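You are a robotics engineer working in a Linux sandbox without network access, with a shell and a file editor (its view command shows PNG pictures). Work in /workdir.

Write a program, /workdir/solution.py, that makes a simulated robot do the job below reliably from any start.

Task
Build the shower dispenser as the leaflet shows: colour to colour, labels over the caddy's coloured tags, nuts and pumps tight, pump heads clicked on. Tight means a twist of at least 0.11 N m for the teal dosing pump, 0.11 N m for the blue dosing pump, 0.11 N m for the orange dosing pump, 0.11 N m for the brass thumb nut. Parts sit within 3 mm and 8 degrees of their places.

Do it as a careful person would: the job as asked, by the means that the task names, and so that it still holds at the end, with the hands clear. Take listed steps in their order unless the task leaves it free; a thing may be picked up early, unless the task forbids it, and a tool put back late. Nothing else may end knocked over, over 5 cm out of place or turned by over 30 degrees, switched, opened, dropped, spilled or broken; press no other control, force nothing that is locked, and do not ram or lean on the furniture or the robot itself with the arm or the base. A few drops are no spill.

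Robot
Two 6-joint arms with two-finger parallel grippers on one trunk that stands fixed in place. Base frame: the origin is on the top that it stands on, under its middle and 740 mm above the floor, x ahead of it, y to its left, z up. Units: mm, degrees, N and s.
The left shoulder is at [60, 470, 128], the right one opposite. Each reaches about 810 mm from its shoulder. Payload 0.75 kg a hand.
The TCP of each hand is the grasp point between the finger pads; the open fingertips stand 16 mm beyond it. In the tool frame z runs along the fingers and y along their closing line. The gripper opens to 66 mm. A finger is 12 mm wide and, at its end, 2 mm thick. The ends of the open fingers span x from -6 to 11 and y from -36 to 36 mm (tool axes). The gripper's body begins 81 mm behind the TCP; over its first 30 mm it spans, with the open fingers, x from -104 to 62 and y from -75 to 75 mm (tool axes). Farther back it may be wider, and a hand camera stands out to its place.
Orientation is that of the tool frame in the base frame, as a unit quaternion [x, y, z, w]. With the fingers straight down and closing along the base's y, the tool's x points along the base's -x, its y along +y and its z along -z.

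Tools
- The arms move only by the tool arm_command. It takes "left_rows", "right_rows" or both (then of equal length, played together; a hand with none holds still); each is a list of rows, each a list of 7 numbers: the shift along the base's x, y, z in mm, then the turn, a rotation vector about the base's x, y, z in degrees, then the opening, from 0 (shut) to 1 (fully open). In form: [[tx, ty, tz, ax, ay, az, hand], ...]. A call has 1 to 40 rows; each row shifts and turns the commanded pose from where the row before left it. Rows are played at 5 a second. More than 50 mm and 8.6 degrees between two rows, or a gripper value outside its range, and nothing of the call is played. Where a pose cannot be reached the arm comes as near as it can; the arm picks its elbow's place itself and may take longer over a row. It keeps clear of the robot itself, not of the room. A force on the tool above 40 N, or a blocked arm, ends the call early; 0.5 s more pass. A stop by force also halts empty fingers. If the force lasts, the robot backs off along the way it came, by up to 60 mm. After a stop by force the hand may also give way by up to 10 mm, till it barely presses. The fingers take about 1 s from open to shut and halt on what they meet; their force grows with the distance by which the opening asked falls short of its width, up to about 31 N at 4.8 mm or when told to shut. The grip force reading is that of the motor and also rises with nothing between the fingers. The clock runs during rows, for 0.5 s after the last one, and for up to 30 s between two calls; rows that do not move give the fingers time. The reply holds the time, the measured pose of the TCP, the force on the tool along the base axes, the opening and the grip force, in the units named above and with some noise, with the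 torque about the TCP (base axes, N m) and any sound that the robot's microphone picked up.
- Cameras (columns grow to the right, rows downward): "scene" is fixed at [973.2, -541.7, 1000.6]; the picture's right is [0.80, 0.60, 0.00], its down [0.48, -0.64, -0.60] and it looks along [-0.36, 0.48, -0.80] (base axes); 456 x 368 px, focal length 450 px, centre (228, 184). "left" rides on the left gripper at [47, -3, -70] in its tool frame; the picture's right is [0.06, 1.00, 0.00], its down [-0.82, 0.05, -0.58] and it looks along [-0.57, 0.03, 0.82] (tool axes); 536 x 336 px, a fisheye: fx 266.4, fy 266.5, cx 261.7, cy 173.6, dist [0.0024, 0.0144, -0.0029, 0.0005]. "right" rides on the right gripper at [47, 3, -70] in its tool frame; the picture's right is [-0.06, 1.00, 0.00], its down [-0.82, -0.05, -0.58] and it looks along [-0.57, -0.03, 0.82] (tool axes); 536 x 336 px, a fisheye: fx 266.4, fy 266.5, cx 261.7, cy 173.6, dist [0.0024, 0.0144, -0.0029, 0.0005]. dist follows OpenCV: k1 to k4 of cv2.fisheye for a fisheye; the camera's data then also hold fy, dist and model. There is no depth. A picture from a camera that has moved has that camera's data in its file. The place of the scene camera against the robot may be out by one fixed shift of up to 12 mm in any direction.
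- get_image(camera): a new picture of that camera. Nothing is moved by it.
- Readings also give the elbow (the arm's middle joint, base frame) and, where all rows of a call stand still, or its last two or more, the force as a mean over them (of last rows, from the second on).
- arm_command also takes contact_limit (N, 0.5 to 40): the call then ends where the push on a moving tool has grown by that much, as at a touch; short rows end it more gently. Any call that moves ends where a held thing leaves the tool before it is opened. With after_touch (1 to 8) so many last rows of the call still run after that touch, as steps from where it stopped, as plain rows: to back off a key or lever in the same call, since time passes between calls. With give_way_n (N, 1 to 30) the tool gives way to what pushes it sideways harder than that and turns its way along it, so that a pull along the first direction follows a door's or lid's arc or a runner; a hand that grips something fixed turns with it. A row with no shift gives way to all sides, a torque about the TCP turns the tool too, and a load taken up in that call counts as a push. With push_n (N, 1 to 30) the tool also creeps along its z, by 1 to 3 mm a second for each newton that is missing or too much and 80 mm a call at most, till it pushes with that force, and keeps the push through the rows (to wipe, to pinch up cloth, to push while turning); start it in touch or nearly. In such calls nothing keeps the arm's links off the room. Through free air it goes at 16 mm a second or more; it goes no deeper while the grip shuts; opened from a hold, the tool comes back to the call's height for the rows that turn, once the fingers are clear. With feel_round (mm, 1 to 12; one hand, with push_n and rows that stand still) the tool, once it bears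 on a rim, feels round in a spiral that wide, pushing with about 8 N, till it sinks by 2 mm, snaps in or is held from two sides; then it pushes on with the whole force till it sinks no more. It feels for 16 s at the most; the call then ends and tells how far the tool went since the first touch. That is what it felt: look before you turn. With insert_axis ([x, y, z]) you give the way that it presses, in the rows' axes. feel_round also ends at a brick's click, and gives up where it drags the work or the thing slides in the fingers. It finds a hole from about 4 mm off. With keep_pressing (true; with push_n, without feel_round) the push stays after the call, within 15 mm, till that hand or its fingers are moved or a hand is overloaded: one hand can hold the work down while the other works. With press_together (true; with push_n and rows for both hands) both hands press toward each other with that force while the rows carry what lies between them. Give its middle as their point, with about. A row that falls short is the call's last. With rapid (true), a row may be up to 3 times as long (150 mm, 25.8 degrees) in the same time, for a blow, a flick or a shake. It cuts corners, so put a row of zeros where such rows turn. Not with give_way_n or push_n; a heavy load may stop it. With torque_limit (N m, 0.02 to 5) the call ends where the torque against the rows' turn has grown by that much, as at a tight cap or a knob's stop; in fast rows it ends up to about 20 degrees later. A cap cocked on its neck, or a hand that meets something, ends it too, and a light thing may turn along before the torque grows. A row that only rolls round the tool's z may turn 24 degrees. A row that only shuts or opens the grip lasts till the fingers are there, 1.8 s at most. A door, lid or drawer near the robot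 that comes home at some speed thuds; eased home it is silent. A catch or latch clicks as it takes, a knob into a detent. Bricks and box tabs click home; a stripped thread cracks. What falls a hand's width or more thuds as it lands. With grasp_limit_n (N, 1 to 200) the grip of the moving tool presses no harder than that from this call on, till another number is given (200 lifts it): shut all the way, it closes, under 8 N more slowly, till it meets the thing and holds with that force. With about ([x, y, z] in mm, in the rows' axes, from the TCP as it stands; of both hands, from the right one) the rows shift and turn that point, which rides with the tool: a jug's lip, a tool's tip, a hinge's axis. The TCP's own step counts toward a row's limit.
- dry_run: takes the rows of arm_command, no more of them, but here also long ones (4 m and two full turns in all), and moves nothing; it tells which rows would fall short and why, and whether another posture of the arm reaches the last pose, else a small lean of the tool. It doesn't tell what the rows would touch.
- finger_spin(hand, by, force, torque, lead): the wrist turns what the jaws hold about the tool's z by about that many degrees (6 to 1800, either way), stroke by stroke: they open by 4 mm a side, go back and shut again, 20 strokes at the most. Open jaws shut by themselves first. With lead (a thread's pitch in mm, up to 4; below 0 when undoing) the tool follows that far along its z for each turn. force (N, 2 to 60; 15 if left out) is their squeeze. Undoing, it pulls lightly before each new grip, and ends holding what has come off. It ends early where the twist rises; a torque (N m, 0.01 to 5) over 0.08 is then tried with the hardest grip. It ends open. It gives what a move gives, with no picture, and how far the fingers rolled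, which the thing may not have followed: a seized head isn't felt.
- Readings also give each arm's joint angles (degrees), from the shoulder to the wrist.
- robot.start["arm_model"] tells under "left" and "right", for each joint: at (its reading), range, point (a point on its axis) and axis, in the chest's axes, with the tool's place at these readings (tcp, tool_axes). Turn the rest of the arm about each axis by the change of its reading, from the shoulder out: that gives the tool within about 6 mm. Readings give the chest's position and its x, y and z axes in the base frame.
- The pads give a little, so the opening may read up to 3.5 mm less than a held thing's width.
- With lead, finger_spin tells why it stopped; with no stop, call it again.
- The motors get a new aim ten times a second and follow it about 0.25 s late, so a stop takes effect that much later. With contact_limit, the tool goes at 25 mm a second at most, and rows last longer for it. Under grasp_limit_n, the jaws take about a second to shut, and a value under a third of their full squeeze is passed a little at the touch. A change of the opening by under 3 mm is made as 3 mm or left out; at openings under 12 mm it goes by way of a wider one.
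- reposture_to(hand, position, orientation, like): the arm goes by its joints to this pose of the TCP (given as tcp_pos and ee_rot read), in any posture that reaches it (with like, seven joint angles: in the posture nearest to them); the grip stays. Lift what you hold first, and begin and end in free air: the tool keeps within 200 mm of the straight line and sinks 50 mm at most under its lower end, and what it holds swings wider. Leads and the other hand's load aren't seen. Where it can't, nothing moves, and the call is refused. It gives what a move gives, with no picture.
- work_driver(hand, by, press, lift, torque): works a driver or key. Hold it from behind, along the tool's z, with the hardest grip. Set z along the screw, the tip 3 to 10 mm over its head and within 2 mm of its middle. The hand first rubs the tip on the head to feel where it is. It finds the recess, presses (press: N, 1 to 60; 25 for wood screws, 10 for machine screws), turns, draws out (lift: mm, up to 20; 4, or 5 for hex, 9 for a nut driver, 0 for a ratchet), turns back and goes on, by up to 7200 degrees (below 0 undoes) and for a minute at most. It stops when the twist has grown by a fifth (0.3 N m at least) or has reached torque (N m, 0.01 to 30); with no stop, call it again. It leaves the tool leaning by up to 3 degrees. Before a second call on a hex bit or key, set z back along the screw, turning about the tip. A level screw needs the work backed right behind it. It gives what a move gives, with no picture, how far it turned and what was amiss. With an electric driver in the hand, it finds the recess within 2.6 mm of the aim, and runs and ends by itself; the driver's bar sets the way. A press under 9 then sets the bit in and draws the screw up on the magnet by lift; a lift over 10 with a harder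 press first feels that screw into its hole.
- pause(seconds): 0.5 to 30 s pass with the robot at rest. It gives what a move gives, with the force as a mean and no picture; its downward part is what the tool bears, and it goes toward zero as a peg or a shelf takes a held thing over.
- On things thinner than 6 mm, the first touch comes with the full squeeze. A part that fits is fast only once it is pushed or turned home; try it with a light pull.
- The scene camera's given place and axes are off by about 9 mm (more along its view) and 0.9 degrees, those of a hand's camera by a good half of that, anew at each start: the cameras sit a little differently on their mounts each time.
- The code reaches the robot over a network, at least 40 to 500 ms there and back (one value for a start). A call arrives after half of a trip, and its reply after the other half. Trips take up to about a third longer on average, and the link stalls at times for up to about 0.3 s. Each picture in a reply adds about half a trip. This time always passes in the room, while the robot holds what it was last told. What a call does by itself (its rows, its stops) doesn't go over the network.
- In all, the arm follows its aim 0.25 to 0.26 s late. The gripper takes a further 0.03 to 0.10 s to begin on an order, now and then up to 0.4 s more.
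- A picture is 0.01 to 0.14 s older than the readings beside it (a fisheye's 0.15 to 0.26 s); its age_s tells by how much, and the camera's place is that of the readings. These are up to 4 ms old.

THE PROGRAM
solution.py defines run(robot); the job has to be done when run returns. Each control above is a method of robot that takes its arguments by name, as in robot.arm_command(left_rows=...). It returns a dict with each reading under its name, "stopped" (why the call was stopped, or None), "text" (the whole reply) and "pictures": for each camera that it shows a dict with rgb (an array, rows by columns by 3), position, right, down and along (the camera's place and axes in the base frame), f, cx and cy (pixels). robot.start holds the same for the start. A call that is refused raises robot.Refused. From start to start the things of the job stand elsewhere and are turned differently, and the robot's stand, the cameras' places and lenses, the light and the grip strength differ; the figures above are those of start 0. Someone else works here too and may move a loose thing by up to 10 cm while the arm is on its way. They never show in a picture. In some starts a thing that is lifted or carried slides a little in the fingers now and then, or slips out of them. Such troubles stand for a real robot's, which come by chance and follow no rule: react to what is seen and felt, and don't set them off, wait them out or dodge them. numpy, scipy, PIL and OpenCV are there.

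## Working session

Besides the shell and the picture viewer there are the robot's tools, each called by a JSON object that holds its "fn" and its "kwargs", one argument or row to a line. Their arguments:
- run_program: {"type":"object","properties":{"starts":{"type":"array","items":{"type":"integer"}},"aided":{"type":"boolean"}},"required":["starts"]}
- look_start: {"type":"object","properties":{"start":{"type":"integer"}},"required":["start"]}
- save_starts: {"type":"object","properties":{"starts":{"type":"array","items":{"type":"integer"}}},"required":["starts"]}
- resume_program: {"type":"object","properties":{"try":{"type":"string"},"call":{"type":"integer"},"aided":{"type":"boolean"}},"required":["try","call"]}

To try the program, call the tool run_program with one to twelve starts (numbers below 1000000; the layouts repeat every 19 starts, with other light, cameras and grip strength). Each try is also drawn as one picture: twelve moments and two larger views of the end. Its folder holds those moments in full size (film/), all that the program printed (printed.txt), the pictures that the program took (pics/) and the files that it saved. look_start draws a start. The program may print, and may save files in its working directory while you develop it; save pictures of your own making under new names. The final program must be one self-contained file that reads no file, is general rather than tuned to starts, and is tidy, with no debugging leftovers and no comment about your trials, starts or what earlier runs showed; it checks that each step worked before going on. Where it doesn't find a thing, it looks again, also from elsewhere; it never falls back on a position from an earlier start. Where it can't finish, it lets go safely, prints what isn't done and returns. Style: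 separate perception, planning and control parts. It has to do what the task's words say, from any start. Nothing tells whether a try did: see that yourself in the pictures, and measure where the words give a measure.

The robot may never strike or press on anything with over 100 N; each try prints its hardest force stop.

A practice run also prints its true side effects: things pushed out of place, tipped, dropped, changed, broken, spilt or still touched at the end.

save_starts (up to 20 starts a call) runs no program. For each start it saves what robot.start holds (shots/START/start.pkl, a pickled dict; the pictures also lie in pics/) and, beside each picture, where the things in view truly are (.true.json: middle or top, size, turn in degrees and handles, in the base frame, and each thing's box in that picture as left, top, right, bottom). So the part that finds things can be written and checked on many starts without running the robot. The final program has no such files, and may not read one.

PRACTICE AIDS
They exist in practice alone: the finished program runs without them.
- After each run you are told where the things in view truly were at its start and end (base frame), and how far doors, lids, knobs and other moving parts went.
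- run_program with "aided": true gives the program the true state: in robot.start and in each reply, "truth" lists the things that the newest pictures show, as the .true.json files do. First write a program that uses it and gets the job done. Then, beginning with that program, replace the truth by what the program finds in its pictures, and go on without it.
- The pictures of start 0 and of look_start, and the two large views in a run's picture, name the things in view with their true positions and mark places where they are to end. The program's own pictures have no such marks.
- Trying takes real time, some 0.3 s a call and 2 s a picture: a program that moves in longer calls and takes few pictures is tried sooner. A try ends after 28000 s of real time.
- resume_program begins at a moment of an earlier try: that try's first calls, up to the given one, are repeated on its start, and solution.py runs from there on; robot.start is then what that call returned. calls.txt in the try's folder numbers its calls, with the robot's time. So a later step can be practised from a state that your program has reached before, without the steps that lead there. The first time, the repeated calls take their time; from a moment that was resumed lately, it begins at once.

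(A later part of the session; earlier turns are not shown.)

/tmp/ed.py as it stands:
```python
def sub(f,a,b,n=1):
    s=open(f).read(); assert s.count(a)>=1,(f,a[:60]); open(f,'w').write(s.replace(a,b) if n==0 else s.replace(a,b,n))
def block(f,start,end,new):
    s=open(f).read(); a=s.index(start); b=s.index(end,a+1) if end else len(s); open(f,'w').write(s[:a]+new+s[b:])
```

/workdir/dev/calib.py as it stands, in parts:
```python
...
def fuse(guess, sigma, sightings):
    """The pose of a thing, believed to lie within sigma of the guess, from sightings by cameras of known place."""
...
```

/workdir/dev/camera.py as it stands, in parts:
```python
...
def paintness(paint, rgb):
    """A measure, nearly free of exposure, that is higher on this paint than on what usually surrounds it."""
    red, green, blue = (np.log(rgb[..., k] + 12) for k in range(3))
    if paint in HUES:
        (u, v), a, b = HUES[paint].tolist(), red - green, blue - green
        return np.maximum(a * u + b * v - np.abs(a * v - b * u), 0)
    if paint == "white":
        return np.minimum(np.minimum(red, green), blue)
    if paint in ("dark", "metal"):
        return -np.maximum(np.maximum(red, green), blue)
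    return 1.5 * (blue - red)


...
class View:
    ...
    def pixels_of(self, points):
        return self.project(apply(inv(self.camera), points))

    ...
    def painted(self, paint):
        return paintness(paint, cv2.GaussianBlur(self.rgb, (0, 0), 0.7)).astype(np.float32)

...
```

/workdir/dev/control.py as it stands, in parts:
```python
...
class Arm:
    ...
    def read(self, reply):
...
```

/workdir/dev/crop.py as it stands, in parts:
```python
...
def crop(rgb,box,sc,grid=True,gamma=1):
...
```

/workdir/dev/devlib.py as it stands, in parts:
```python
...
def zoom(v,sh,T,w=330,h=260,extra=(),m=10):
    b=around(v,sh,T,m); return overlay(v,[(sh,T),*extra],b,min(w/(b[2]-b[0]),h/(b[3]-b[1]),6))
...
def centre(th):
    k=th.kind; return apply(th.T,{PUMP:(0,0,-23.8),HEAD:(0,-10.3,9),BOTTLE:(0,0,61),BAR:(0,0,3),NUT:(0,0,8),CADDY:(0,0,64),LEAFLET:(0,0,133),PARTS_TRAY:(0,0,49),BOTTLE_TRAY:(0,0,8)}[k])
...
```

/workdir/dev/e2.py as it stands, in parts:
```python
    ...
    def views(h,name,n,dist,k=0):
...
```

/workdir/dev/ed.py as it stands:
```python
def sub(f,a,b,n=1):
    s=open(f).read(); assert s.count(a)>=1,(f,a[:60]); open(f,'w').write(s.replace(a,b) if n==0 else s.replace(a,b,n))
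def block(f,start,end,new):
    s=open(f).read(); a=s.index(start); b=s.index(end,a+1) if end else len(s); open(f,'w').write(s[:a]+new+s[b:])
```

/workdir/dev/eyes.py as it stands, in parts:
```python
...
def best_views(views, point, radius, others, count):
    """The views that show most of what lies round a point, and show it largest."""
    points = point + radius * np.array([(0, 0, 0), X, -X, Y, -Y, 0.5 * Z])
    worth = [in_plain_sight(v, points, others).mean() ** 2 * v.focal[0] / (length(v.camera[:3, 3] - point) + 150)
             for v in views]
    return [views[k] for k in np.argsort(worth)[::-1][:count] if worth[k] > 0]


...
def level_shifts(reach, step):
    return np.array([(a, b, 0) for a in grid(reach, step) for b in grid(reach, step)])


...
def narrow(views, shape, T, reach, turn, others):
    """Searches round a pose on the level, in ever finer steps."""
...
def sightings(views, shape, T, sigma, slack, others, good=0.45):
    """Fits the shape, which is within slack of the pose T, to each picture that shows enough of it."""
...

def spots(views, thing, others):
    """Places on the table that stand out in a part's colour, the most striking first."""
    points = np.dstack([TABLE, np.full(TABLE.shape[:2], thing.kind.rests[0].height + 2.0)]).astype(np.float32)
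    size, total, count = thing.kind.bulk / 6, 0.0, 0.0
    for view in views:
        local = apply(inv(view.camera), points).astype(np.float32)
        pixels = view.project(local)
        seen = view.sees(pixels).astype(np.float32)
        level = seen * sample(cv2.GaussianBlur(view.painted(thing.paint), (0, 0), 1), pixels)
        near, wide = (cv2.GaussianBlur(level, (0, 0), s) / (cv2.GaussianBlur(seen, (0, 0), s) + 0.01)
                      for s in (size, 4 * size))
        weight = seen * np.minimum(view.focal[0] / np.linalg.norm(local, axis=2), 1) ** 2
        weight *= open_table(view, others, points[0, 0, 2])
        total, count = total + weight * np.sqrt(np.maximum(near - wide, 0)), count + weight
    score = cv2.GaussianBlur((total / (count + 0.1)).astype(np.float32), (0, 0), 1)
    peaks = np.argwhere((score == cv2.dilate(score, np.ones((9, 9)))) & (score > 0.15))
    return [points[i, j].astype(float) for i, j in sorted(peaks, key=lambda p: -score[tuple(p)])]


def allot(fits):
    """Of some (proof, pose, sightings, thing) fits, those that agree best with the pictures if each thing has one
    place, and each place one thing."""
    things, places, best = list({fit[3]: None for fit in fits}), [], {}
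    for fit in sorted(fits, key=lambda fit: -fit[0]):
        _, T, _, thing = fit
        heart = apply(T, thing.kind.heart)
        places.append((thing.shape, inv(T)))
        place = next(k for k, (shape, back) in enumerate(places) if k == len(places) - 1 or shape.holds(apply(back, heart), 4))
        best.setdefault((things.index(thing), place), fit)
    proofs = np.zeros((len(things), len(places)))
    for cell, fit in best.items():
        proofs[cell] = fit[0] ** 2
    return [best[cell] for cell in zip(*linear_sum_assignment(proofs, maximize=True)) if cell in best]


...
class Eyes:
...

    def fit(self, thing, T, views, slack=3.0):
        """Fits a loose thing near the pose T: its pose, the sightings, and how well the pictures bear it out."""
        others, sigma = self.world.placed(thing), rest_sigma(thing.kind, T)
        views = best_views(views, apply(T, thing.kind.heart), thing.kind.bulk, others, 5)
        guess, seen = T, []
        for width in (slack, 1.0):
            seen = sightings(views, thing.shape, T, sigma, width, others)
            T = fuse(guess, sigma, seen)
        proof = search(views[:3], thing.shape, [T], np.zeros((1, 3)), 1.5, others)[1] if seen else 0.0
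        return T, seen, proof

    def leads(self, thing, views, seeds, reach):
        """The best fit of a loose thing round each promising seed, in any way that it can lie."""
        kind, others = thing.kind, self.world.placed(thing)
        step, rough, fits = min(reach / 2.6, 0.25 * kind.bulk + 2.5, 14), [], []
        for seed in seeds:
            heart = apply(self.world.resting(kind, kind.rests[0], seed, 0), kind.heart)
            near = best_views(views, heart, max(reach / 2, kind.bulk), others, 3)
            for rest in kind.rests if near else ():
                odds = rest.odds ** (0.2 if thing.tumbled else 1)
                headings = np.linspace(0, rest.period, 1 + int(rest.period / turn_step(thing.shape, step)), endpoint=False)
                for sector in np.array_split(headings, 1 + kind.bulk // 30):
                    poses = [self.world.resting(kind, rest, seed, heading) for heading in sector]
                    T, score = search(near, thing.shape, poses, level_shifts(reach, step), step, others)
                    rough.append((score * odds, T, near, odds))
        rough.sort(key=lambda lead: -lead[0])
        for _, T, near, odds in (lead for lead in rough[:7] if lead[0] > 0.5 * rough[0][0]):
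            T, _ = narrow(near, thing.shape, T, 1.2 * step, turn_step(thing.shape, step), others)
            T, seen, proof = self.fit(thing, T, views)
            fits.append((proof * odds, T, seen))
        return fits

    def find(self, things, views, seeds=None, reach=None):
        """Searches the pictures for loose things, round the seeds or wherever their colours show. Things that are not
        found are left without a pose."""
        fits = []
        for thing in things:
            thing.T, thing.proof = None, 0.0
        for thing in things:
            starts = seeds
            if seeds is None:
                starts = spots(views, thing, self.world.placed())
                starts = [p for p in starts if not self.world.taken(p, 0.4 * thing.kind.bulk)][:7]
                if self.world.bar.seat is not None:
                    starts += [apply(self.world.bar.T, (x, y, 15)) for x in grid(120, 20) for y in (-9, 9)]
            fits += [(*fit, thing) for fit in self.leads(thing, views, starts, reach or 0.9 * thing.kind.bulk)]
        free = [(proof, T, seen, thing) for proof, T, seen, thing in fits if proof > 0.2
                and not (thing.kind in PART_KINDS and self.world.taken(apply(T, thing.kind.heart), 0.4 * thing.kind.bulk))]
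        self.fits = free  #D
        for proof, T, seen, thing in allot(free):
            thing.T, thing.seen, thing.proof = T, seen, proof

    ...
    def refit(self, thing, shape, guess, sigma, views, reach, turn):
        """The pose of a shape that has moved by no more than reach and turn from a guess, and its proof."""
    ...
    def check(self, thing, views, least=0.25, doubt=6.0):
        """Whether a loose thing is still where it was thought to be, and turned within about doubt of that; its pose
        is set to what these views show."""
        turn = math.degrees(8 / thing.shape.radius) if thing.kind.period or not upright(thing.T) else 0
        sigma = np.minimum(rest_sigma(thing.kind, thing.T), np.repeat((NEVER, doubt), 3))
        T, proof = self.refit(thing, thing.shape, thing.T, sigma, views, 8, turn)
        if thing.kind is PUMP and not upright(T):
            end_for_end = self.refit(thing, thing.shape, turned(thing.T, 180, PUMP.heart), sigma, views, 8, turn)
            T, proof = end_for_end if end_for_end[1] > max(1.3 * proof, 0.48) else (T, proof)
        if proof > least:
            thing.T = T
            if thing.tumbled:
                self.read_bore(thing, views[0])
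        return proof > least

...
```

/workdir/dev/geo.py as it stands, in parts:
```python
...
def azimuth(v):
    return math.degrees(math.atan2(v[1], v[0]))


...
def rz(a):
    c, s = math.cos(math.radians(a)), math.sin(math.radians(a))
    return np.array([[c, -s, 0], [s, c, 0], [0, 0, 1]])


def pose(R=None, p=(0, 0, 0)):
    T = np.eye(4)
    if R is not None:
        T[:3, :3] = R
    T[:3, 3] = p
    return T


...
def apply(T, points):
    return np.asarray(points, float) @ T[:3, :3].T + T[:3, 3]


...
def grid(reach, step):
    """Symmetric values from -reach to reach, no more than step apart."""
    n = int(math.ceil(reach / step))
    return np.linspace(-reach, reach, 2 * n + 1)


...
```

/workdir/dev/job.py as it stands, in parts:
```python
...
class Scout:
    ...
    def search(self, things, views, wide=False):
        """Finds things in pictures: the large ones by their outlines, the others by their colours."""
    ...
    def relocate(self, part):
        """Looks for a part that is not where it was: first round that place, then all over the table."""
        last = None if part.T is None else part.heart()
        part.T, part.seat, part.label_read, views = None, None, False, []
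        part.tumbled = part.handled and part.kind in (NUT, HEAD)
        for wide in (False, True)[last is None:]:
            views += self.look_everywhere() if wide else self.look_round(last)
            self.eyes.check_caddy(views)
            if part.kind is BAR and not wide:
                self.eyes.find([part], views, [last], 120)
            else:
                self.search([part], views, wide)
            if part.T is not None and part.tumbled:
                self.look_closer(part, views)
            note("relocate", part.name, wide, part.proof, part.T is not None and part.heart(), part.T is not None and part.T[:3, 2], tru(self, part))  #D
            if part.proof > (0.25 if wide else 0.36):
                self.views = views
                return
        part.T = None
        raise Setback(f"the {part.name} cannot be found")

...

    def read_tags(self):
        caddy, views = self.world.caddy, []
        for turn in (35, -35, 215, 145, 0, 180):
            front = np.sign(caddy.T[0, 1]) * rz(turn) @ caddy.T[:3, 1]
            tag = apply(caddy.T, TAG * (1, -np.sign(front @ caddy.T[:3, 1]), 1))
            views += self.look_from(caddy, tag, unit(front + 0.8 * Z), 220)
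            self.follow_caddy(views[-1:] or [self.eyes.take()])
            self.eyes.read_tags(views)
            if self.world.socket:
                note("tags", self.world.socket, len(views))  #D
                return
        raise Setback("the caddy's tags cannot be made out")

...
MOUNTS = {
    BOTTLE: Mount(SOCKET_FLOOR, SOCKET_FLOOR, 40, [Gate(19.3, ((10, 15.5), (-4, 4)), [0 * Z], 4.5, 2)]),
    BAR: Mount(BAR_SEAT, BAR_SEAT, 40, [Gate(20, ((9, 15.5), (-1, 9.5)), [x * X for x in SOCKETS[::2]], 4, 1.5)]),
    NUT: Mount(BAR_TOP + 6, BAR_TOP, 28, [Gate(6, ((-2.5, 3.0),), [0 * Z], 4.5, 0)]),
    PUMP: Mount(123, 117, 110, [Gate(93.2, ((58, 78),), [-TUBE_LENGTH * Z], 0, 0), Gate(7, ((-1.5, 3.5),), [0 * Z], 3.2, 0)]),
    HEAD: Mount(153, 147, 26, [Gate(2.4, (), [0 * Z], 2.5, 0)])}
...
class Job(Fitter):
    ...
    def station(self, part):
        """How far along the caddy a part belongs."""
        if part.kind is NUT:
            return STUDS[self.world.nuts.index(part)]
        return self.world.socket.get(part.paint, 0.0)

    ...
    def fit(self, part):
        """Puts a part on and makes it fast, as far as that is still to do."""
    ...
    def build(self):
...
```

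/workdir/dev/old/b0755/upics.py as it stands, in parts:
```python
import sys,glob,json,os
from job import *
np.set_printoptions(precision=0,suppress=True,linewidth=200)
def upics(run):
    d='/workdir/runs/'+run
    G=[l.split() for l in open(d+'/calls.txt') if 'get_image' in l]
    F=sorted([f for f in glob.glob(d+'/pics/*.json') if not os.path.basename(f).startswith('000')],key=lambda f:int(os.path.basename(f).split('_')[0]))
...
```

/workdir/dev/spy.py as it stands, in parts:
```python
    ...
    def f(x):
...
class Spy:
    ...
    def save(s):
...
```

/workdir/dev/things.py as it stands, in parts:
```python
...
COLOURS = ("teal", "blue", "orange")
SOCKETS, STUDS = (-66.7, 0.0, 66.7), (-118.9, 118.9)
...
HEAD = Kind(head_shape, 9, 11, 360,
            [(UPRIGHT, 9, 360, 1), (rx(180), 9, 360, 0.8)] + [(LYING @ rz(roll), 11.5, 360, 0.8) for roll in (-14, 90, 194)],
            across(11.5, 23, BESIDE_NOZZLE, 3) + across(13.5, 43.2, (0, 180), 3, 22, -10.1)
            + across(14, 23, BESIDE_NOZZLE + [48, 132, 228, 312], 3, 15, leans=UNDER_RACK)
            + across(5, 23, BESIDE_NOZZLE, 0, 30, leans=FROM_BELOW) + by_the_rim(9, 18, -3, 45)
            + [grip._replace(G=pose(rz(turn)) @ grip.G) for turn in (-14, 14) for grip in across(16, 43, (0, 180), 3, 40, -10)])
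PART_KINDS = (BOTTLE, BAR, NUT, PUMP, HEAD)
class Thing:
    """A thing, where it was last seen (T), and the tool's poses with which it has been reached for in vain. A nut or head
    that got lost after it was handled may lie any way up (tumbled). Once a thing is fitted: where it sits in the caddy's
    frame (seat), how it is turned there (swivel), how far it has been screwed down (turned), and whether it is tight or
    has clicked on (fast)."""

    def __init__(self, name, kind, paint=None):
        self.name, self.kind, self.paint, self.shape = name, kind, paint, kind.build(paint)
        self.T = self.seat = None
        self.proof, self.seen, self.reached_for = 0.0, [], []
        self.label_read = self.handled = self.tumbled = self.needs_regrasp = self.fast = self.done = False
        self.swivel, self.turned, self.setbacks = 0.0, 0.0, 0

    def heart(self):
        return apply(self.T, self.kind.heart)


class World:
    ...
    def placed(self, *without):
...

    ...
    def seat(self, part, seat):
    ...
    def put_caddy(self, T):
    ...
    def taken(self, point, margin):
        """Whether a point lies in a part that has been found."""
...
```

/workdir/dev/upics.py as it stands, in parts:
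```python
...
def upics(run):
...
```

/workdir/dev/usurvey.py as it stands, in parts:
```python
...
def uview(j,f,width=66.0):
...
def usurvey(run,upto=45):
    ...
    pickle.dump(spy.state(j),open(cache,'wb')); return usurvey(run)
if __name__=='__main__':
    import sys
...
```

View /tmp/m.png

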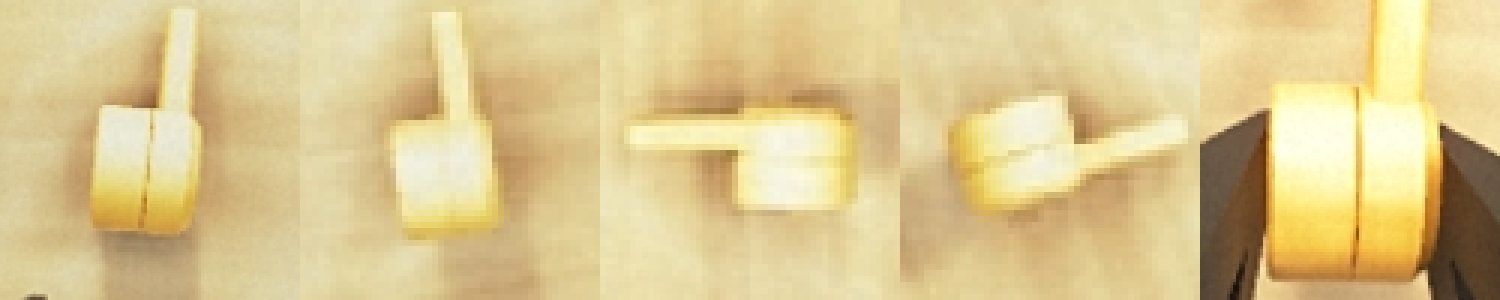

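```bash
cd /workdir/dev; cat /tmp/us.txt; grep -H "plan .* head .*43\.2" ../runs/*/printed.txt | cut -c1-190 | tail -12; for d in ../runs/*start11 ../runs/*start30 ../runs/*start87; do grep -H "plan orange pump head" $d/printed.txt | head -2 | cut -c1-200; done; grep -n "def head_shape" -A12 things.py; grep -n "def nut_shape" -A10 things.py;  grep -n "def pump_shape" -A14 things.py; sed -n 144,160p camera.py; grep -n "\.shape\b" job.py control.py plan.py things.py | cut -c1-140
```

```text
69:def head_shape(paint):
70-    s = Shape(2.5)
71-    s.lathe([(11.5, 0), (11.5, 16.3), (9.8, 18)], paint)
72-    s.ring(at_height(circle(3.4, sides=16)[::-1], 0), -Z, "dark")
73-    s.prism(rectangle(7.3, 22.7, 0, (0, -20.35)), 11.2, 15.7, paint)
74-    return s.done()
75-
76-
77-def tray_shape(depth, rack):
78-    s, width, rim = Shape(10), 237.0, 4.0
79-    s.prism(rectangle(width, depth, 10), 0, 12.7, "grey", solid=False)
80-    s.prism(rectangle(width, depth), 0, TRAY_FLOOR, None)
81-    for sign in (-1, 1):
52:def nut_shape(paint):
53-    s = Shape(2.5)
54-    s.lathe([(11.4, 0), (12.8, 1.4), (12.8, 14.5), (11.3, 16)], paint)
55-    return s.done()
56-
57-
58-def pump_shape(paint):
59-    s = Shape(3)
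60-    s.lathe([(16.2, 0), (16.2, 17.2), (14.8, 18.6)], paint)
61-    s.ring(at_height(circle(12.8)[::-1], 0), -Z, "dark")
62-    s.lathe([(5.9, 18.6), (5.9, 29.7)], "white", foot=False)
58:def pump_shape(paint):
59-    s = Shape(3)
60-    s.lathe([(16.2, 0), (16.2, 17.2), (14.8, 18.6)], paint)
61-    s.ring(at_height(circle(12.8)[::-1], 0), -Z, "dark")
62-    s.lathe([(5.9, 18.6), (5.9, 29.7)], "white", foot=False)
63-    s.lathe([(3.4, 29.7), (3.4, STEM_TOP)], "white", foot=False)
64-    s.lathe([(2.15, -20.9), (6.4, -16.6), (6.4, 0)], "white", foot=False, top=False)
65-    s.lathe([(2.15, -TUBE_LENGTH), (2.15, -20.9)], "white", top=False)
66-    return s.done()
67-
68-
69-def head_shape(paint):
70-    s = Shape(2.5)
71-    s.lathe([(11.5, 0), (11.5, 16.3), (9.8, 18)], paint)
72-    s.ring(at_height(circle(3.4, sides=16)[::-1], 0), -Z, "dark")
        level = paintness(paint, colour[part])
        clear[part] = np.minimum(clear[part], 2 * (level[:, :-6] - level[:, 6:]))
        if paint in HUES:
            level = colour[part] @ OPPONENTS[paint] if paint in OPPONENTS else level
            rise[part] = np.maximum(level[:, 2:-4] - level[:, 4:-2], 0)
    before, here, after = rise[:, :-2], rise[:, 1:-1], rise[:, 2:]
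    peak = (here > before) & (here >= after)
    places = steps[4:-4] + 0.25 * np.clip((before - after) / np.minimum(before - 2 * here + after, -1e-9), -2, 2)
    odds = peak * np.clip((clear[:, 1:-1] - 0.04) / 0.25, 0, 1.5) * np.exp(-0.5 * (places / spread) ** 2)
    odds *= np.sqrt(here / np.maximum(cv2.dilate(here, np.ones((1, 9))), 1e-9))
    rows, best = np.arange(len(odds)), odds.argmax(1)
    return places[rows, best], odds[rows, best] / (odds.sum(1) + 0.1)


class Sighting:
    """What one picture tells of a shape's pose in the camera's frame: a quadratic in a twist of the pose T."""

job.py:117:            arm.beside = Room([(world.leaflet.shape, world.leaflet.T)])
job.py:400:        lowest = max(apply(arm.grip, part.shape.points)[:, 2].max(), FINGERTIP[2] + 2)
job.py:530:        part, span = arm.load, max(50, arm.load.shape.radius)
job.py:716:        keep_out = world.built_at(place) + [(world.caddy.shape, stepped(world.caddy.T, step_between(world.caddy.T, place) / 2))]
plan.py:62:        load = room.gap(moved(T @ arm.grip, shape_spheres(arm.load.shape))) if arm.load else room.FAR
plan.py:136:    load = [(arm.load.shape, inv(arm.model.mount()) @ arm.grip)]
plan.py:146:        gap = min(min(room.hand_gap(T, arm.width), room.gap(moved(T @ arm.grip, shape_spheres(arm.load.shape)))) for T in stands
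things.py:196:        self.name, self.kind, self.paint, self.shape = name, kind, paint, kind.build(paint)
things.py:223:        return [(t.shape, t.T) for t in self.things(*without)]
things.py:231:        whole.add(self.caddy.shape, np.zeros(3))
things.py:233:            whole.add(part.shape, part.seat)
things.py:238:        return [(self.caddy.shape, T), (self.bar.shape, T @ pose(p=BAR_SEAT * Z))] + [
things.py:239:            (bottle.shape, T @ pose(p=(x, 0, SOCKET_FLOOR))) for bottle, x in zip(self.bottles, SOCKETS)]
things.py:254:                            and np.all(np.abs(apply(inv(t.T), point)[:2]) < t.shape.boxes[0, 3:5])])
things.py:263:        return any(t.shape.holds(apply(inv(t.T), point), margin) for t in self.parts if t.T is not None)grep: ../runs/*start87/printed.txt: No such file or directory
```

```bash
cd /workdir/dev && grep -n "\.fit(\|leads(\|spots(" eyes.py job.py plan.py control.py calib.py | cut -c1-150; cat > e_y.py <<'EOF'
from ed import sub
sub('camera.py','''    if paint in ("dark", "metal"):
''','''    if paint == "glare":
        return red + green
    if paint in ("dark", "metal"):
''',1)
sub('things.py','''        self.T = self.seat = None
''','''        self.washed_out = kind.build("glare") if paint in ("orange", "brass") else None
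        self.T = self.seat = self.lost_at = None
''',1)
sub('things.py','''    """A thing, where it was last seen (T), and the tool's poses with which it has been reached for in vain. A nut or head
    that got lost after it was handled may lie any way up (tumbled). Once a thing is fitted: where it sits in the caddy's
    frame (seat), how it is turned there (swivel), how far it has been screwed down (turned), and whether it is tight or
    has clicked on (fast)."""''','''    """A thing, where it was last seen (T), and the tool's poses with which it has been reached for in vain. A yellowish
    one loses its colour in glare, and then shows only by its brightness (washed_out). A nut or head that got lost after
    it was handled may lie any way up (tumbled). Once a thing is fitted: where it sits in the caddy's frame (seat), how it
    is turned there (swivel), how far it has been screwed down (turned), and whether it is tight or has clicked on (fast)."""''',1)
sub('eyes.py','''def spots(views, thing, others):
    """Places on the table that stand out in a part's colour, the most striking first."""''','''def spots(views, thing, paint, others):
    """Places on the table of a part's size that stand out in a paint, the most striking first."""''',1)
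sub('eyes.py','view.painted(thing.paint)','view.painted(paint)',1)
sub('eyes.py','''    def fit(self, thing, T, views, slack=3.0):
''','''    def fit(self, thing, shape, T, views):
''',1)
sub('eyes.py','''        for width in (slack, 1.0):
            seen = sightings(views, thing.shape, T, sigma, width, others)
            T = fuse(guess, sigma, seen)
        proof = search(views[:3], thing.shape, [T]''','''        for slack in (3.0, 1.0):
            seen = sightings(views, shape, T, sigma, slack, others)
            T = fuse(guess, sigma, seen)
        proof = search(views[:3], shape, [T]''',1)
s=open('eyes.py').read(); a=s.index('    def leads('); b=s.index('    def find(')
body=s[a:b].replace('thing.shape','shape').replace('def leads(self, thing, views','def leads(self, thing, shape, views').replace('self.fit(thing, T','self.fit(thing, shape, T')
open('eyes.py','w').write(s[:a]+body+s[b:])
sub('eyes.py','''    def find(self, things, views, seeds=None, reach=None):
''','''    def likely_places(self, thing, paint, views):
        """Where a loose thing may be: where this paint shows, round the place where it got lost, or on top of the bar."""
        world = self.world
        places = [p for p in spots(views, thing, paint, world.placed()) if not world.taken(p, 0.4 * thing.kind.bulk)][:7]
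        if paint == "glare":
            return places + ([] if thing.lost_at is None else list(thing.lost_at + level_shifts(18, 18)))
        if world.bar.seat is not None:
            places += [apply(world.bar.T, (x, y, 15)) for x in grid(120, 20) for y in (-9, 9)]
        return places

    def find(self, things, views, seeds=None, reach=None):
''',1)
sub('eyes.py','''            starts = seeds
            if seeds is None:
                starts = spots(views, thing, self.world.placed())
                starts = [p for p in starts if not self.world.taken(p, 0.4 * thing.kind.bulk)][:7]
                if self.world.bar.seat is not None:
                    starts += [apply(self.world.bar.T, (x, y, 15)) for x in grid(120, 20) for y in (-9, 9)]
            fits += [(*fit, thing) for fit in self.leads(thing, views, starts, reach or 0.9 * thing.kind.bulk)]
''','''            for paint, shape, odds in ((thing.paint, thing.shape, 1.0), ("glare", thing.washed_out, 0.75)):
                starts = seeds or self.likely_places(thing, paint, views)
                leads = self.leads(thing, shape, views, starts, reach or 0.9 * thing.kind.bulk)
                fits += [(odds * proof, T, seen, thing) for proof, T, seen in leads if paint != "glare" or proof > 0.5]
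                if not (thing.handled and thing.washed_out) or any(proof > 0.4 for proof, _, _ in leads):
                    break
''',1)
sub('eyes.py','''            T, proof = end_for_end if end_for_end[1] > max(1.3 * proof, 0.48) else (T, proof)
''','''            T, proof = end_for_end if end_for_end[1] > max(1.3 * proof, 0.48) else (T, proof)
        if thing.washed_out and proof < 0.4:
            in_glare = self.refit(thing, thing.washed_out, thing.T, sigma, views, 8, turn)
            self.proofs = proof, in_glare[1]  #D
            T, proof = in_glare if in_glare[1] > max(1.3 * proof, 0.45) else (T, proof)
''',1)
EOF
python e_y.py; cat /tmp/us.txt; sed -n 1,40p spy.py | grep -n "def state" -A14
```

```text
eyes.py:109:def spots(views, thing, others):
eyes.py:262:    def leads(self, thing, views, seeds, reach):
eyes.py:279:            T, seen, proof = self.fit(thing, T, views)
eyes.py:292:                starts = spots(views, thing, self.world.placed())
eyes.py:296:            fits += [(*fit, thing) for fit in self.leads(thing, views, starts, reach or 0.9 * thing.kind.bulk)]
arms [8, 7]
caddy [469.2  -6.7  64. ] 78 [ 0. -0.  1.] 0.42
leaflet [189.    5.3 132.9] 94 [-0. -0.  1.] 0.54
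parts tray [517.4 320.8  50.7] 90 [-0.  0.  1.] 0.53
bottle tray [ 513.7 -357.     6.7] 90 [0. 0. 1.] 0.5
teal bottle [ 583.9 -307.1   65. ] 0 [-0. -0.  1.] 0.59
blue bottle [ 501.5 -306.6   65.2] 0 [-0.  0.  1.] 0.62
orange bottle [ 418.8 -306.2   65.6] 0 [-0.  0.  1.] 0.63
locking bar [ 512.3 -426.9   20.6] 180 [ 0. -0.  1.] 0.43
teal pump [410.  255.1  19.2] -99 [0.4 0.9 0. ] 0.58
blue pump [661.6 147.   13.3] 151 [ 0.8 -0.6  0. ] 0.6
teal pump head [522.5 254.   12.8] 90 [-0.  0.  1.] 0.74
blue pump head [484.9 314.5  13.3] -172 [ 0. -0.  1.] 0.7
first nut [592.5 280.2  12. ] 17 [-0.  0.  1.] 0.81
second nut [593.3 360.9  12.1] 8 [-0.  0.  1.] 0.73
35:def state(j):
36-    w=j.world
37-    return dict(things=[{k:v for k,v in t.__dict__.items() if k not in ('kind','shape','seen')} for t in everything(w)],socket=w.socket,scene=j.eyes.scene.errors,
38-        arms=[dict(mount=a.model.given_mount,errors=a.model.errors,slack=a.slack,strain=a.strain,opening=a.opening,grip=a.grip,taken=a.taken and tuple(a.taken),load=a.load and a.load.name,q=a.q,width=a.width) for a in j.arms])
39-def checkpoint(j,tag):
40-    pickle.dump(state(j),open(f'ck_{j.robot.n()}.pkl','wb')); note('CHECKPOINT',tag,'t',[c[2]['time'] for c in j.robot.calls if 'time' in c[2]][-1],'cpu',round(time.process_time()))
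```

```bash
cd /workdir/dev && sed -i "s/('kind','shape','seen')/('kind','shape','seen','washed_out')/" spy.py; python upics.py 051_start1037 1 90 | cut -c1-48 | tr '\n' ';'; cat > t_37.py <<'EOF'
from usurvey import *
j=usurvey('051_start1037'); w=j.world; e=j.eyes
P=upics('051_start1037'); V={n:uview(j,f) for n,t,f in P if n<=45 or 765<=n<=773}
h=w.heads[2]; p=w.pumps[2]
S=[v for n,v in V.items() if n<=45]
def show(tag,t): print(tag,t.name,round(t.proof,2),t.T is not None and (centre(t),round(azimuth(t.T[:,0])),t.T[:3,2]),[(round(f[0],2),f[3].name[-4:],apply(f[1],f[3].kind.heart).round()) for f in sorted(e.fits,key=lambda f:-f[0])[:4]],flush=True)
if __name__=='__main__':
  if sys.argv[1]=='a':
    W=Image.new('RGB',(1500,600)); k=0
    for v in best_views(S,np.array([540,405,15.]),40,[],10):
        c=v.pixels_of(np.array([550,405,15.])); W.paste(Image.fromarray(v.rgb.astype(np.uint8)).crop((int(c[0]-75),int(c[1]-75),int(c[0]+75),int(c[1]+75))).resize((300,300)),(k%5*300,k//5*300)); k+=1
    W.save('/tmp/m.png')
    print(np.round(spots(S,h,'orange',w.placed())[:12]))
    t=time.time(); e.find([h,p],S); show('plain',h); show('plain',p); print(time.time()-t)
  else:
    w.put_caddy(pose(rz(86),(341,29,0))); w.socket=dict(zip(COLOURS,SOCKETS))
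    for q in w.bottles+[w.bar]+w.nuts+w.pumps+w.heads[:2]: w.seat(q,(j.station(q),0,MOUNTS[q.kind].home))
    h.handled=h.tumbled=True; h.lost_at=np.array([300,405,11.5]); R=[V[n] for n in (767,769,771,773)]
    t=time.time(); e.find([h],R); show('lost',h); print(time.time()-t)
    print(e.check(h,[uview(j,[f for n,t,f in P if n==765][0],34)]),getattr(e,'proofs',0),centre(h))
    h.lost_at=None; t=time.time(); e.find([h],R); show('spots only',h); print(time.time()-t)
    h.lost_at=np.array([330,480,11.5]); R=[uview(j,f) for n,t,f in P if 791<=n<=797]; h.lost_at=np.array([560,-170,11.5]); e.find([h],R); show('absent',h)
EOF
(python t_37.py a > /tmp/a.txt 2>&1 &); python t_37.py b; sleep 2; cat /tmp/a.txt
```

```text
3 6.9 004_scene.json;5 11.8 006_left.json [418.  76. 187.] [48. 21. 7;7 16.4 009_left.json [417.  38. 199.] [ 60.  31.;9 23.2 012_left.json [451.  85. 193.] [35. 25. 6;11 28.0 014_left.json [405.  61. 185.] [ 51.   9;14 39.2 019_left.json [475.  20. 180.] [  50.   ;16 43.2 022_left.json [597. 255. 215.] [  21.   ;18 47.4 024_left.json [407. 240. 234.] [ 33.  11;20 55.0 027_left.json [412. 388. 236.] [ 13.  -3;23 66.0 031_left.json [439. 333. 237.] [  26.   ;25 72.8 034_left.json [532. 441. 219.] [ 4. 15. ;27 76.5 036_left.json [533. 303. 236.] [15. 27. ;30 84.5 040_right.json [415. -82. 183.] [48. 20.;32 89.0 043_right.json [464. -79. 203.] [35. 32.;34 95.8 046_right.json [406. -51. 193.] [ 60.  2;36 100.7 048_right.json [ 441. -101.  183.] [  4;39 112.0 053_right.json [474. -22. 179.] [ 44.  ;41 116.0 055_right.json [ 511. -311.  230.] [13.;43 122.6 058_right.json [ 413. -291.  231.] [ 37;45 127.1 061_right.json [ 455. -416.  230.] [ 8.;48 163.9 065_left.json [539. 165. 218.] [34. 29.;50 173.0 068_left.json [451. 216. 236.] [  33.  ;52 180.7 070_left.json [327.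 421. 230.] [ 13. -1;54 184.0 073_left.json [344. 301. 197.] [ 42. -1;56 190.3 075_left.json [594. 488. 239.] [  -2.  ;58 194.1 078_left.json [548. 388. 220.] [  6.  2;60 199.1 080_left.json [447.  77. 224.] [  45.  ;63 210.8 084_right.json [ 551. -402.  212.] [  -;65 217.3 087_right.json [ 373. -215.  206.] [ 48;67 221.9 089_right.json [ 516. -354.  235.] [ 13;69 226.3 091_right.json [370. -13. 231.] [ 56.  ;71 248.7 094_right.json [463. -27.  82.] [ 43.  ;81 270.3 105_right.json [348.  13.  76.] [ 55.  ;84 281.4 109_left.json [486.  47. 135.] [ 36.  3;87 291.9 112_right.json [ 566. -304.  179.] [20.;Traceback (most recent call last):
  File "/workdir/dev/t_37.py", line 8, in <module>
    if sys.argv[1]=='a':
       ^^^
NameError: name 'sys' is not defined. Did you forget to import 'sys'?
Traceback (most recent call last):
  File "/workdir/dev/t_37.py", line 8, in <module>
    if sys.argv[1]=='a':
       ^^^
NameError: name 'sys' is not defined. Did you forget to import 'sys'?
```

View /tmp/m.png

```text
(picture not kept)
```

```bash
cd /workdir/dev && sed -i '1a import sys' t_37.py; (python t_37.py a > /tmp/a.txt 2>&1 &); python t_37.py b; sleep 1; cat /tmp/a.txt
```

```text
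lost orange pump head 0.0 False []
5.5348801612854
Traceback (most recent call last):
  File "/workdir/dev/t_37.py", line 21, in <module>
    print(e.check(h,[uview(j,[f for n,t,f in P if n==765][0],34)]),getattr(e,'proofs',0),centre(h))
          ~~~~~~~^^^^^^^^^^^^^^^^^^^^^^^^^^^^^^^^^^^^^^^^^^^^^^^^^
  File "/workdir/dev/eyes.py", line 365, in check
    sigma = np.minimum(rest_sigma(thing.kind, thing.T), np.repeat((NEVER, doubt), 3))
                       ~~~~~~~~~~^^^^^^^^^^^^^^^^^^^^^
  File "/workdir/dev/eyes.py", line 90, in rest_sigma
    if not upright(T) and kind in (NUT, HEAD):
           ~~~~~~~^^^
  File "/workdir/dev/geo.py", line 99, in upright
    return abs(T[2, 2]) > 0.99
               ~^^^^^^
TypeError: 'NoneType' object is not subscriptable
```

View /tmp/m.png

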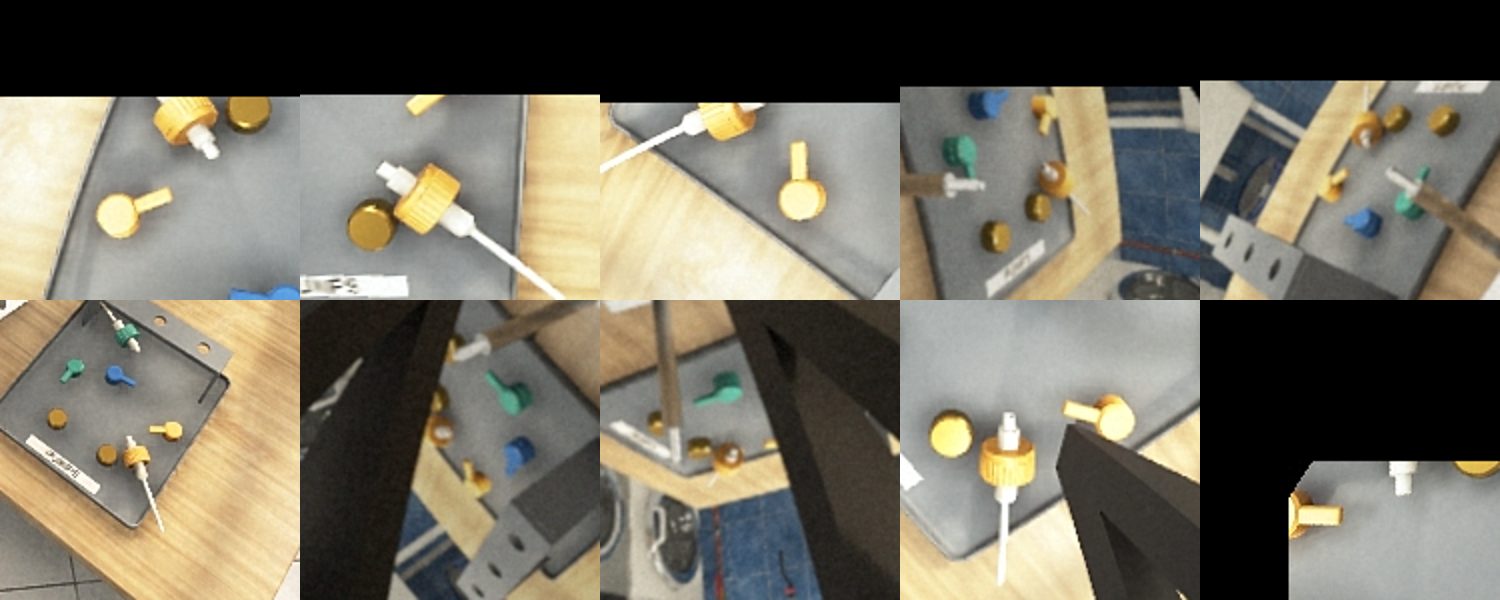

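```bash
cd /workdir/dev && cat /tmp/a.txt; cat > t_38.py <<'EOF'
from t_37 import *
w.put_caddy(pose(rz(86),(341,29,0))); w.socket=dict(zip(COLOURS,SOCKETS))
for q in w.bottles+[w.bar]+w.nuts+w.pumps+w.heads[:2]: w.seat(q,(j.station(q),0,MOUNTS[q.kind].home))
h.handled=h.tumbled=True; h.lost_at=np.array([300,405,11.5]); R=[V[n] for n in (767,769,771,773)]
for paint,sh in (('orange',h.shape),('glare',h.washed_out)):
    st=e.likely_places(h,paint,R); print(paint,np.round(st[:7]).tolist())
    L=e.leads(h,sh,R,st,10); print([(round(p,2),apply(T,HEAD.heart).round(),T[:3,2].round(1),len(s)) for p,T,s in L])
T=max(L,key=lambda l:l[0])[1]
W=Image.new('RGB',(1650,260))
for k,v in enumerate(R+[V[765]]): W.paste(zoom(v,sh,T),(330*k,0))
W.save('/tmp/m.png')
EOF
python t_38.py
```

```text
[[ 592.  280.   11.]
 [ 592.  360.   11.]
 [ 580.  392.   11.]
 [ 512.  404.   11.]
 [ 684.  388.   11.]
 [ 676.  268.   11.]
 [ 688.  168.   11.]
 [ 676. -352.   11.]
 [ 680.  308.   11.]
 [ 448.  456.   11.]
 [ 680. -416.   11.]
 [ 684.  576.   11.]]
plain orange pump head 0.31 (array([515.8, 404.2,  17. ]), 62, array([-0.6, -0.7,  0.2])) [(np.float64(0.31), 'head', array([508., 411.,  16.])), (np.float64(0.31), 'head', array([583., 390.,  13.])), (np.float64(0.27), 'head', array([508., 411.,  13.])), (np.float64(0.24), 'head', array([573., 395.,  16.]))]
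plain orange pump 0.0 False [(np.float64(0.31), 'head', array([508., 411.,  16.])), (np.float64(0.31), 'head', array([583., 390.,  13.])), (np.float64(0.27), 'head', array([508., 411.,  13.])), (np.float64(0.24), 'head', array([573., 395.,  16.]))]
7.670147180557251
orange [[376.0, 360.0, 11.0], [680.0, 288.0, 11.0], [200.0, 240.0, 11.0], [428.0, 180.0, 11.0], [376.0, 276.0, 11.0], [436.0, 460.0, 11.0], [680.0, 352.0, 11.0]]
[(0.0, array([345.,  97., 125.]), array([0., 0., 1.]), 0), (np.float64(0.44), array([348., 148., 127.]), array([ 1.,  0., -0.]), 2), (0.0, array([350.,  93., 125.]), array([ 0., -0., -1.]), 0), (np.float64(0.4), array([347., 147., 128.]), array([0.7, 0.7, 0.1]), 2), (0.0, array([345.,  99., 128.]), array([-0.9,  0.3,  0. ]), 0), (np.float64(0.41), array([349., 146., 126.]), array([-0.3, -0.9, -0.2]), 2), (np.float64(0.37), array([348., 145., 125.]), array([-0., -0.,  1.]), 1)]
glare [[428.0, 180.0, 11.0], [368.0, 248.0, 11.0], [372.0, 144.0, 11.0], [680.0, 684.0, 11.0], [368.0, 388.0, 11.0], [796.0, 104.0, 11.0], [368.0, 332.0, 11.0]]
[(np.float64(0.52), array([299., 402.,  11.]), array([0.1, 1. , 0. ]), 4), (np.float64(0.35), array([298., 403.,   9.]), array([0., 0., 1.]), 4), (np.float64(0.4), array([696., 683.,   9.]), array([-0.,  0.,  1.]), 1), (np.float64(0.33), array([299., 402.,  12.]), array([-0., -1.,  0.]), 4), (np.float64(0.34), array([364., 152.,  19.]), array([ 0.1,  1. , -0. ]), 2), (np.float64(0.37), array([698., 678.,  12.]), array([0.4, 0.9, 0. ]), 1), (np.float64(0.52), array([300., 402.,  10.]), array([0.1, 1. , 0. ]), 4)]
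```

View /tmp/m.png

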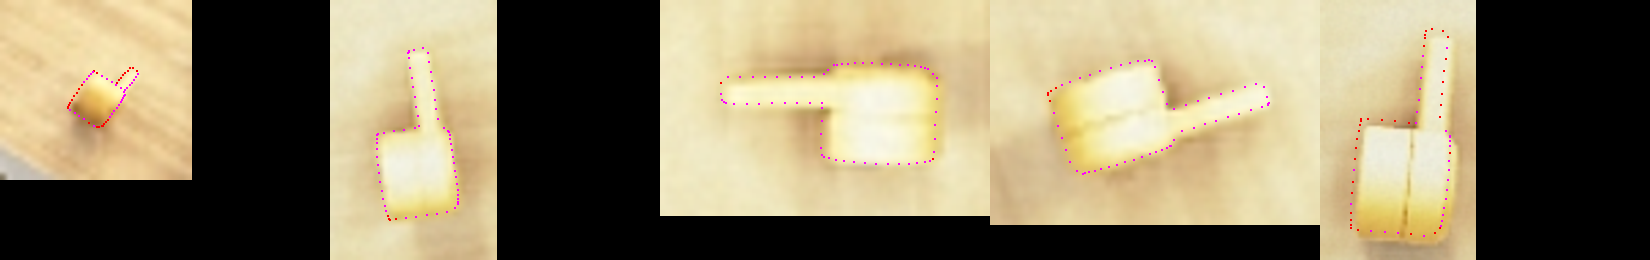

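```bash
cd /workdir/dev && cat > t_39.py <<'EOF'
from t_37 import *
T=pose(rz(39),(508.9,410.8,4)); others=w.placed(h)
B=best_views(S,apply(T,HEAD.heart),11,others,5)
W=Image.new('RGB',(1650,520))
for k,v in enumerate(B):
    W.paste(zoom(v,h.shape,T),(330*k,0))
    print([n for n in V if V[n] is v],[round(narrow([v],sh,T,8,10,others)[1],2) for sh in (h.shape,h.washed_out)],narrow([v],h.shape,T,8,10,others)[0][:3,3])
    pic=np.clip(v.painted('orange')*255,0,255).astype(np.uint8); W.paste(Image.fromarray(pic).resize((330,207)),(330*k,260))
print(e.fit(h,h.shape,T,S)[2])
W.save('/tmp/m.png')
EOF
python t_39.py
```

```text
[20] [np.float64(0.33), np.float64(0.72)] [509.6 412.7   4. ]
[23] [np.float64(0.32), np.float64(0.72)] [508.9 412.1   4. ]
[27] [np.float64(0.21), np.float64(0.62)] [506.9 407.5   4. ]
[32] [np.float64(0.33), np.float64(0.49)] [506.3 404.2   4. ]
[34] [np.float64(0.34), np.float64(0.46)] [506.9 406.2   4. ]
0.26649372584029135
```

View /tmp/m.png

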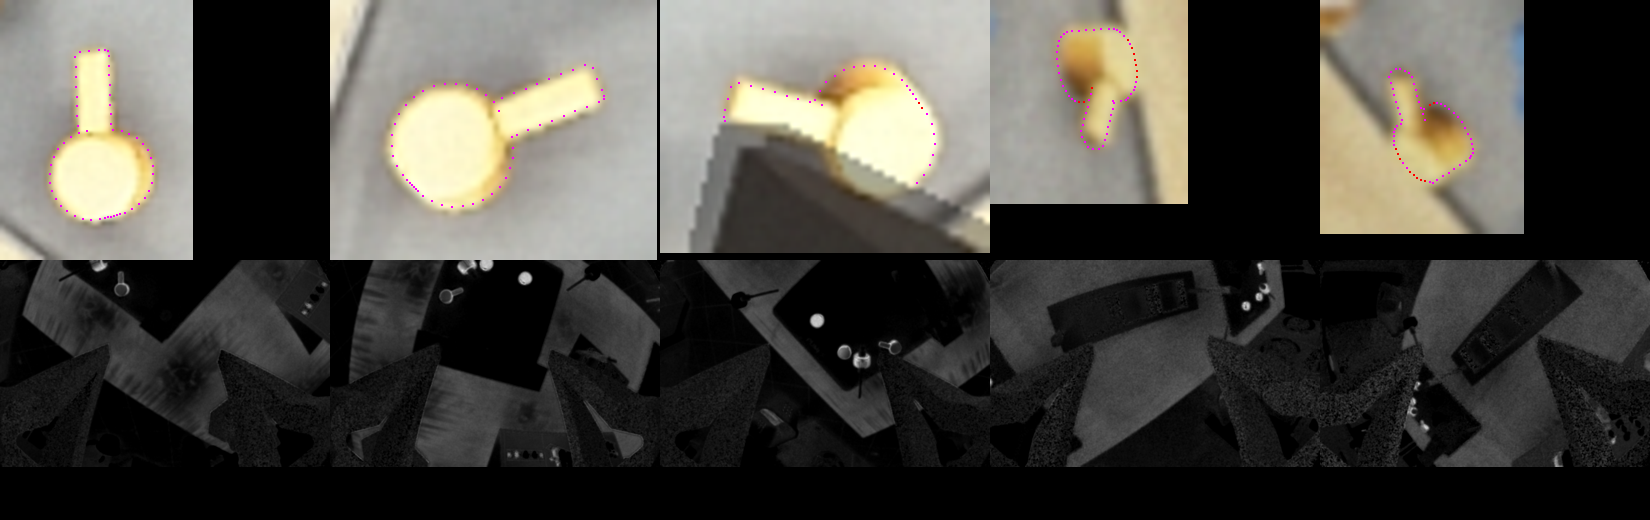

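```bash
cd /workdir/dev && cat > e_z.py <<'EOF'
from ed import sub
sub('eyes.py','''def spots(views, thing, paint, others):
    """Places on the table of a part's size that stand out in a paint, the most striking first."""''','''def spots(views, thing, others):
    """Places on the table that stand out in a part's colour, the most striking first."""''',1)
sub('eyes.py','view.painted(paint)','view.painted(thing.paint)',1)
s=open('eyes.py').read(); a=s.index('    def likely_places('); b=s.index('    def read_tags(')
open('eyes.py','w').write(s[:a]+'''    def is_free(self, thing, T, margin=0.4):
        """Whether no other part is where a thing's heart would be, or within that share of its bulk."""
        return thing.kind not in PART_KINDS or not self.world.taken(apply(T, thing.kind.heart), margin * thing.kind.bulk)

    def likely_places(self, thing, views):
        """Where a loose thing may be: where its colour shows, round the place where it got lost, or on top of the bar."""
        world = self.world
        places = [p for p in spots(views, thing, world.placed()) if not world.taken(p, 0.4 * thing.kind.bulk)][:7]
        if thing.washed_out and thing.lost_at is not None:
            places += list(thing.lost_at + level_shifts(18, 18))
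        if world.bar.seat is not None:
            places += [apply(world.bar.T, (x, y, 15)) for x in grid(120, 20) for y in (-9, 9)]
        return places

    def find(self, things, views, seeds=None, reach=None):
        """Searches the pictures for loose things, round the seeds or wherever they are likely to be. Things that are not
        found are left without a pose."""
        fits = []
        for thing in things:
            thing.T, thing.proof = None, 0.0
        for thing in things:
            where = views, seeds or self.likely_places(thing, views), reach or 0.9 * thing.kind.bulk
            leads = self.leads(thing, thing.shape, *where)
            if thing.washed_out and all(proof < 0.55 for proof, _, _ in leads):
                leads += [(0.75 * proof, T, seen) for proof, T, seen in self.leads(thing, thing.washed_out, *where)
                          if proof > 0.42 and len(seen) > 1]
            fits += [(*lead, thing) for lead in leads]
        self.fits = fits  #D
        for proof, T, seen, thing in allot(fits):
            thing.T, thing.seen, thing.proof = T, seen, proof

'''+s[b:])
sub('eyes.py','''                    rough.append((score * odds, T, near, odds))
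''','''                    rough += [(score * odds, T, near, odds)] if self.is_free(thing, T, 0) else []
''',1)
sub('eyes.py','''            fits.append((proof * odds, T, seen))
''','''            fits += [(proof * odds, T, seen)] if proof * odds > 0.2 and self.is_free(thing, T) else []
''',1)
sub('eyes.py','''        """The best fit of a loose thing round each promising seed, in any way that it can lie."""''','''        """The best fit of a loose thing's shape round each promising seed, in any way that it can lie."""''',1)
sub('eyes.py','max(1.3 * proof, 0.45) else','max(1.3 * proof, 0.42) else',1)
sub('job.py','''        part.T, part.seat, part.label_read, views = None, None, False, []
''','''        part.lost_at = part.lost_at if last is None else last
        part.T, part.seat, part.label_read, views = None, None, False, []
''',1)
EOF
python e_z.py; sed -n 249,265p things.py
python - <<'EOF'
from ed import sub
sub('t_37.py',"e.find([h,p],S);","e.find(w.pumps+w.heads+w.nuts,S); [show('all',q) for q in w.nuts];",1)
sub('t_37.py',"h.lost_at=None; t=time.time(); e.find([h],R); show('spots only',h); print(time.time()-t)","pass",1)
EOF
(python t_37.py a > /tmp/a.txt 2>&1 &); python t_37.py b | sed 's/np.float64//g'; sleep 12; cat /tmp/a.txt | tail -5 | sed 's/np.float64//g' | cut -c1-150
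```

```text
    def floor(self, point):
        """The height of what lies under a point: the table, a tray, the caddy's base or the fitted bar."""
        surfaces = [(tray, TRAY_FLOOR) for tray in self.trays] + [(self.caddy, SOCKET_FLOOR)]
        surfaces += [(self.bar, BAR_TOP)] * bool(self.bar.seat is not None and point[2] > BAR_TOP)
        return max([0.0] + [height for t, height in surfaces if t.T is not None
                            and np.all(np.abs(apply(inv(t.T), point)[:2]) < t.shape.boxes[0, 3:5])])

    def resting(self, kind, rest, point, heading):
        """The pose of a thing that lies in this way with its heart over the point."""
        floor = self.floor(np.r_[point, 0][:3]) if kind in PART_KINDS else 0.0
        return pose(rz(heading) @ rest.turn, (point[0], point[1], floor + rest.height)) @ pose(p=-kind.heart)

    def taken(self, point, margin):
        """Whether a point lies in a part that has been found."""
        return any(t.shape.holds(apply(inv(t.T), point), margin) for t in self.parts if t.T is not None)
lost orange pump head 0.39 (array([288.9, 403.1,   8.8]), -179, array([0.1, 1. , 0. ])) [((0.39), 'head', array([299., 402.,  11.])), ((0.2), 'head', array([281., 419.,  13.]))]
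13.983226299285889
True ((0.19698411204853924), (0.54054437796685)) [290.5 404.1   8.7]
absent orange pump head 0.46 (array([289.8, 401.2,   8.8]), -11, array([-0.2, -1. ,  0. ])) [((0.46), 'head', array([300., 399.,  11.])), ((0.44), 'head', array([299., 406.,   9.])), ((0.42), 'head', array([301., 398.,  11.])), ((0.28), 'head', array([301., 402.,  11.]))]
Traceback (most recent call last):
  File "/workdir/dev/t_37.py", line 14, in <module>
    print(np.round(spots(S,h,'orange',w.placed())[:12]))
                   ~~~~~^^^^^^^^^^^^^^^^^^^^^^^^^
TypeError: spots() takes 3 positional arguments but 4 were given
```

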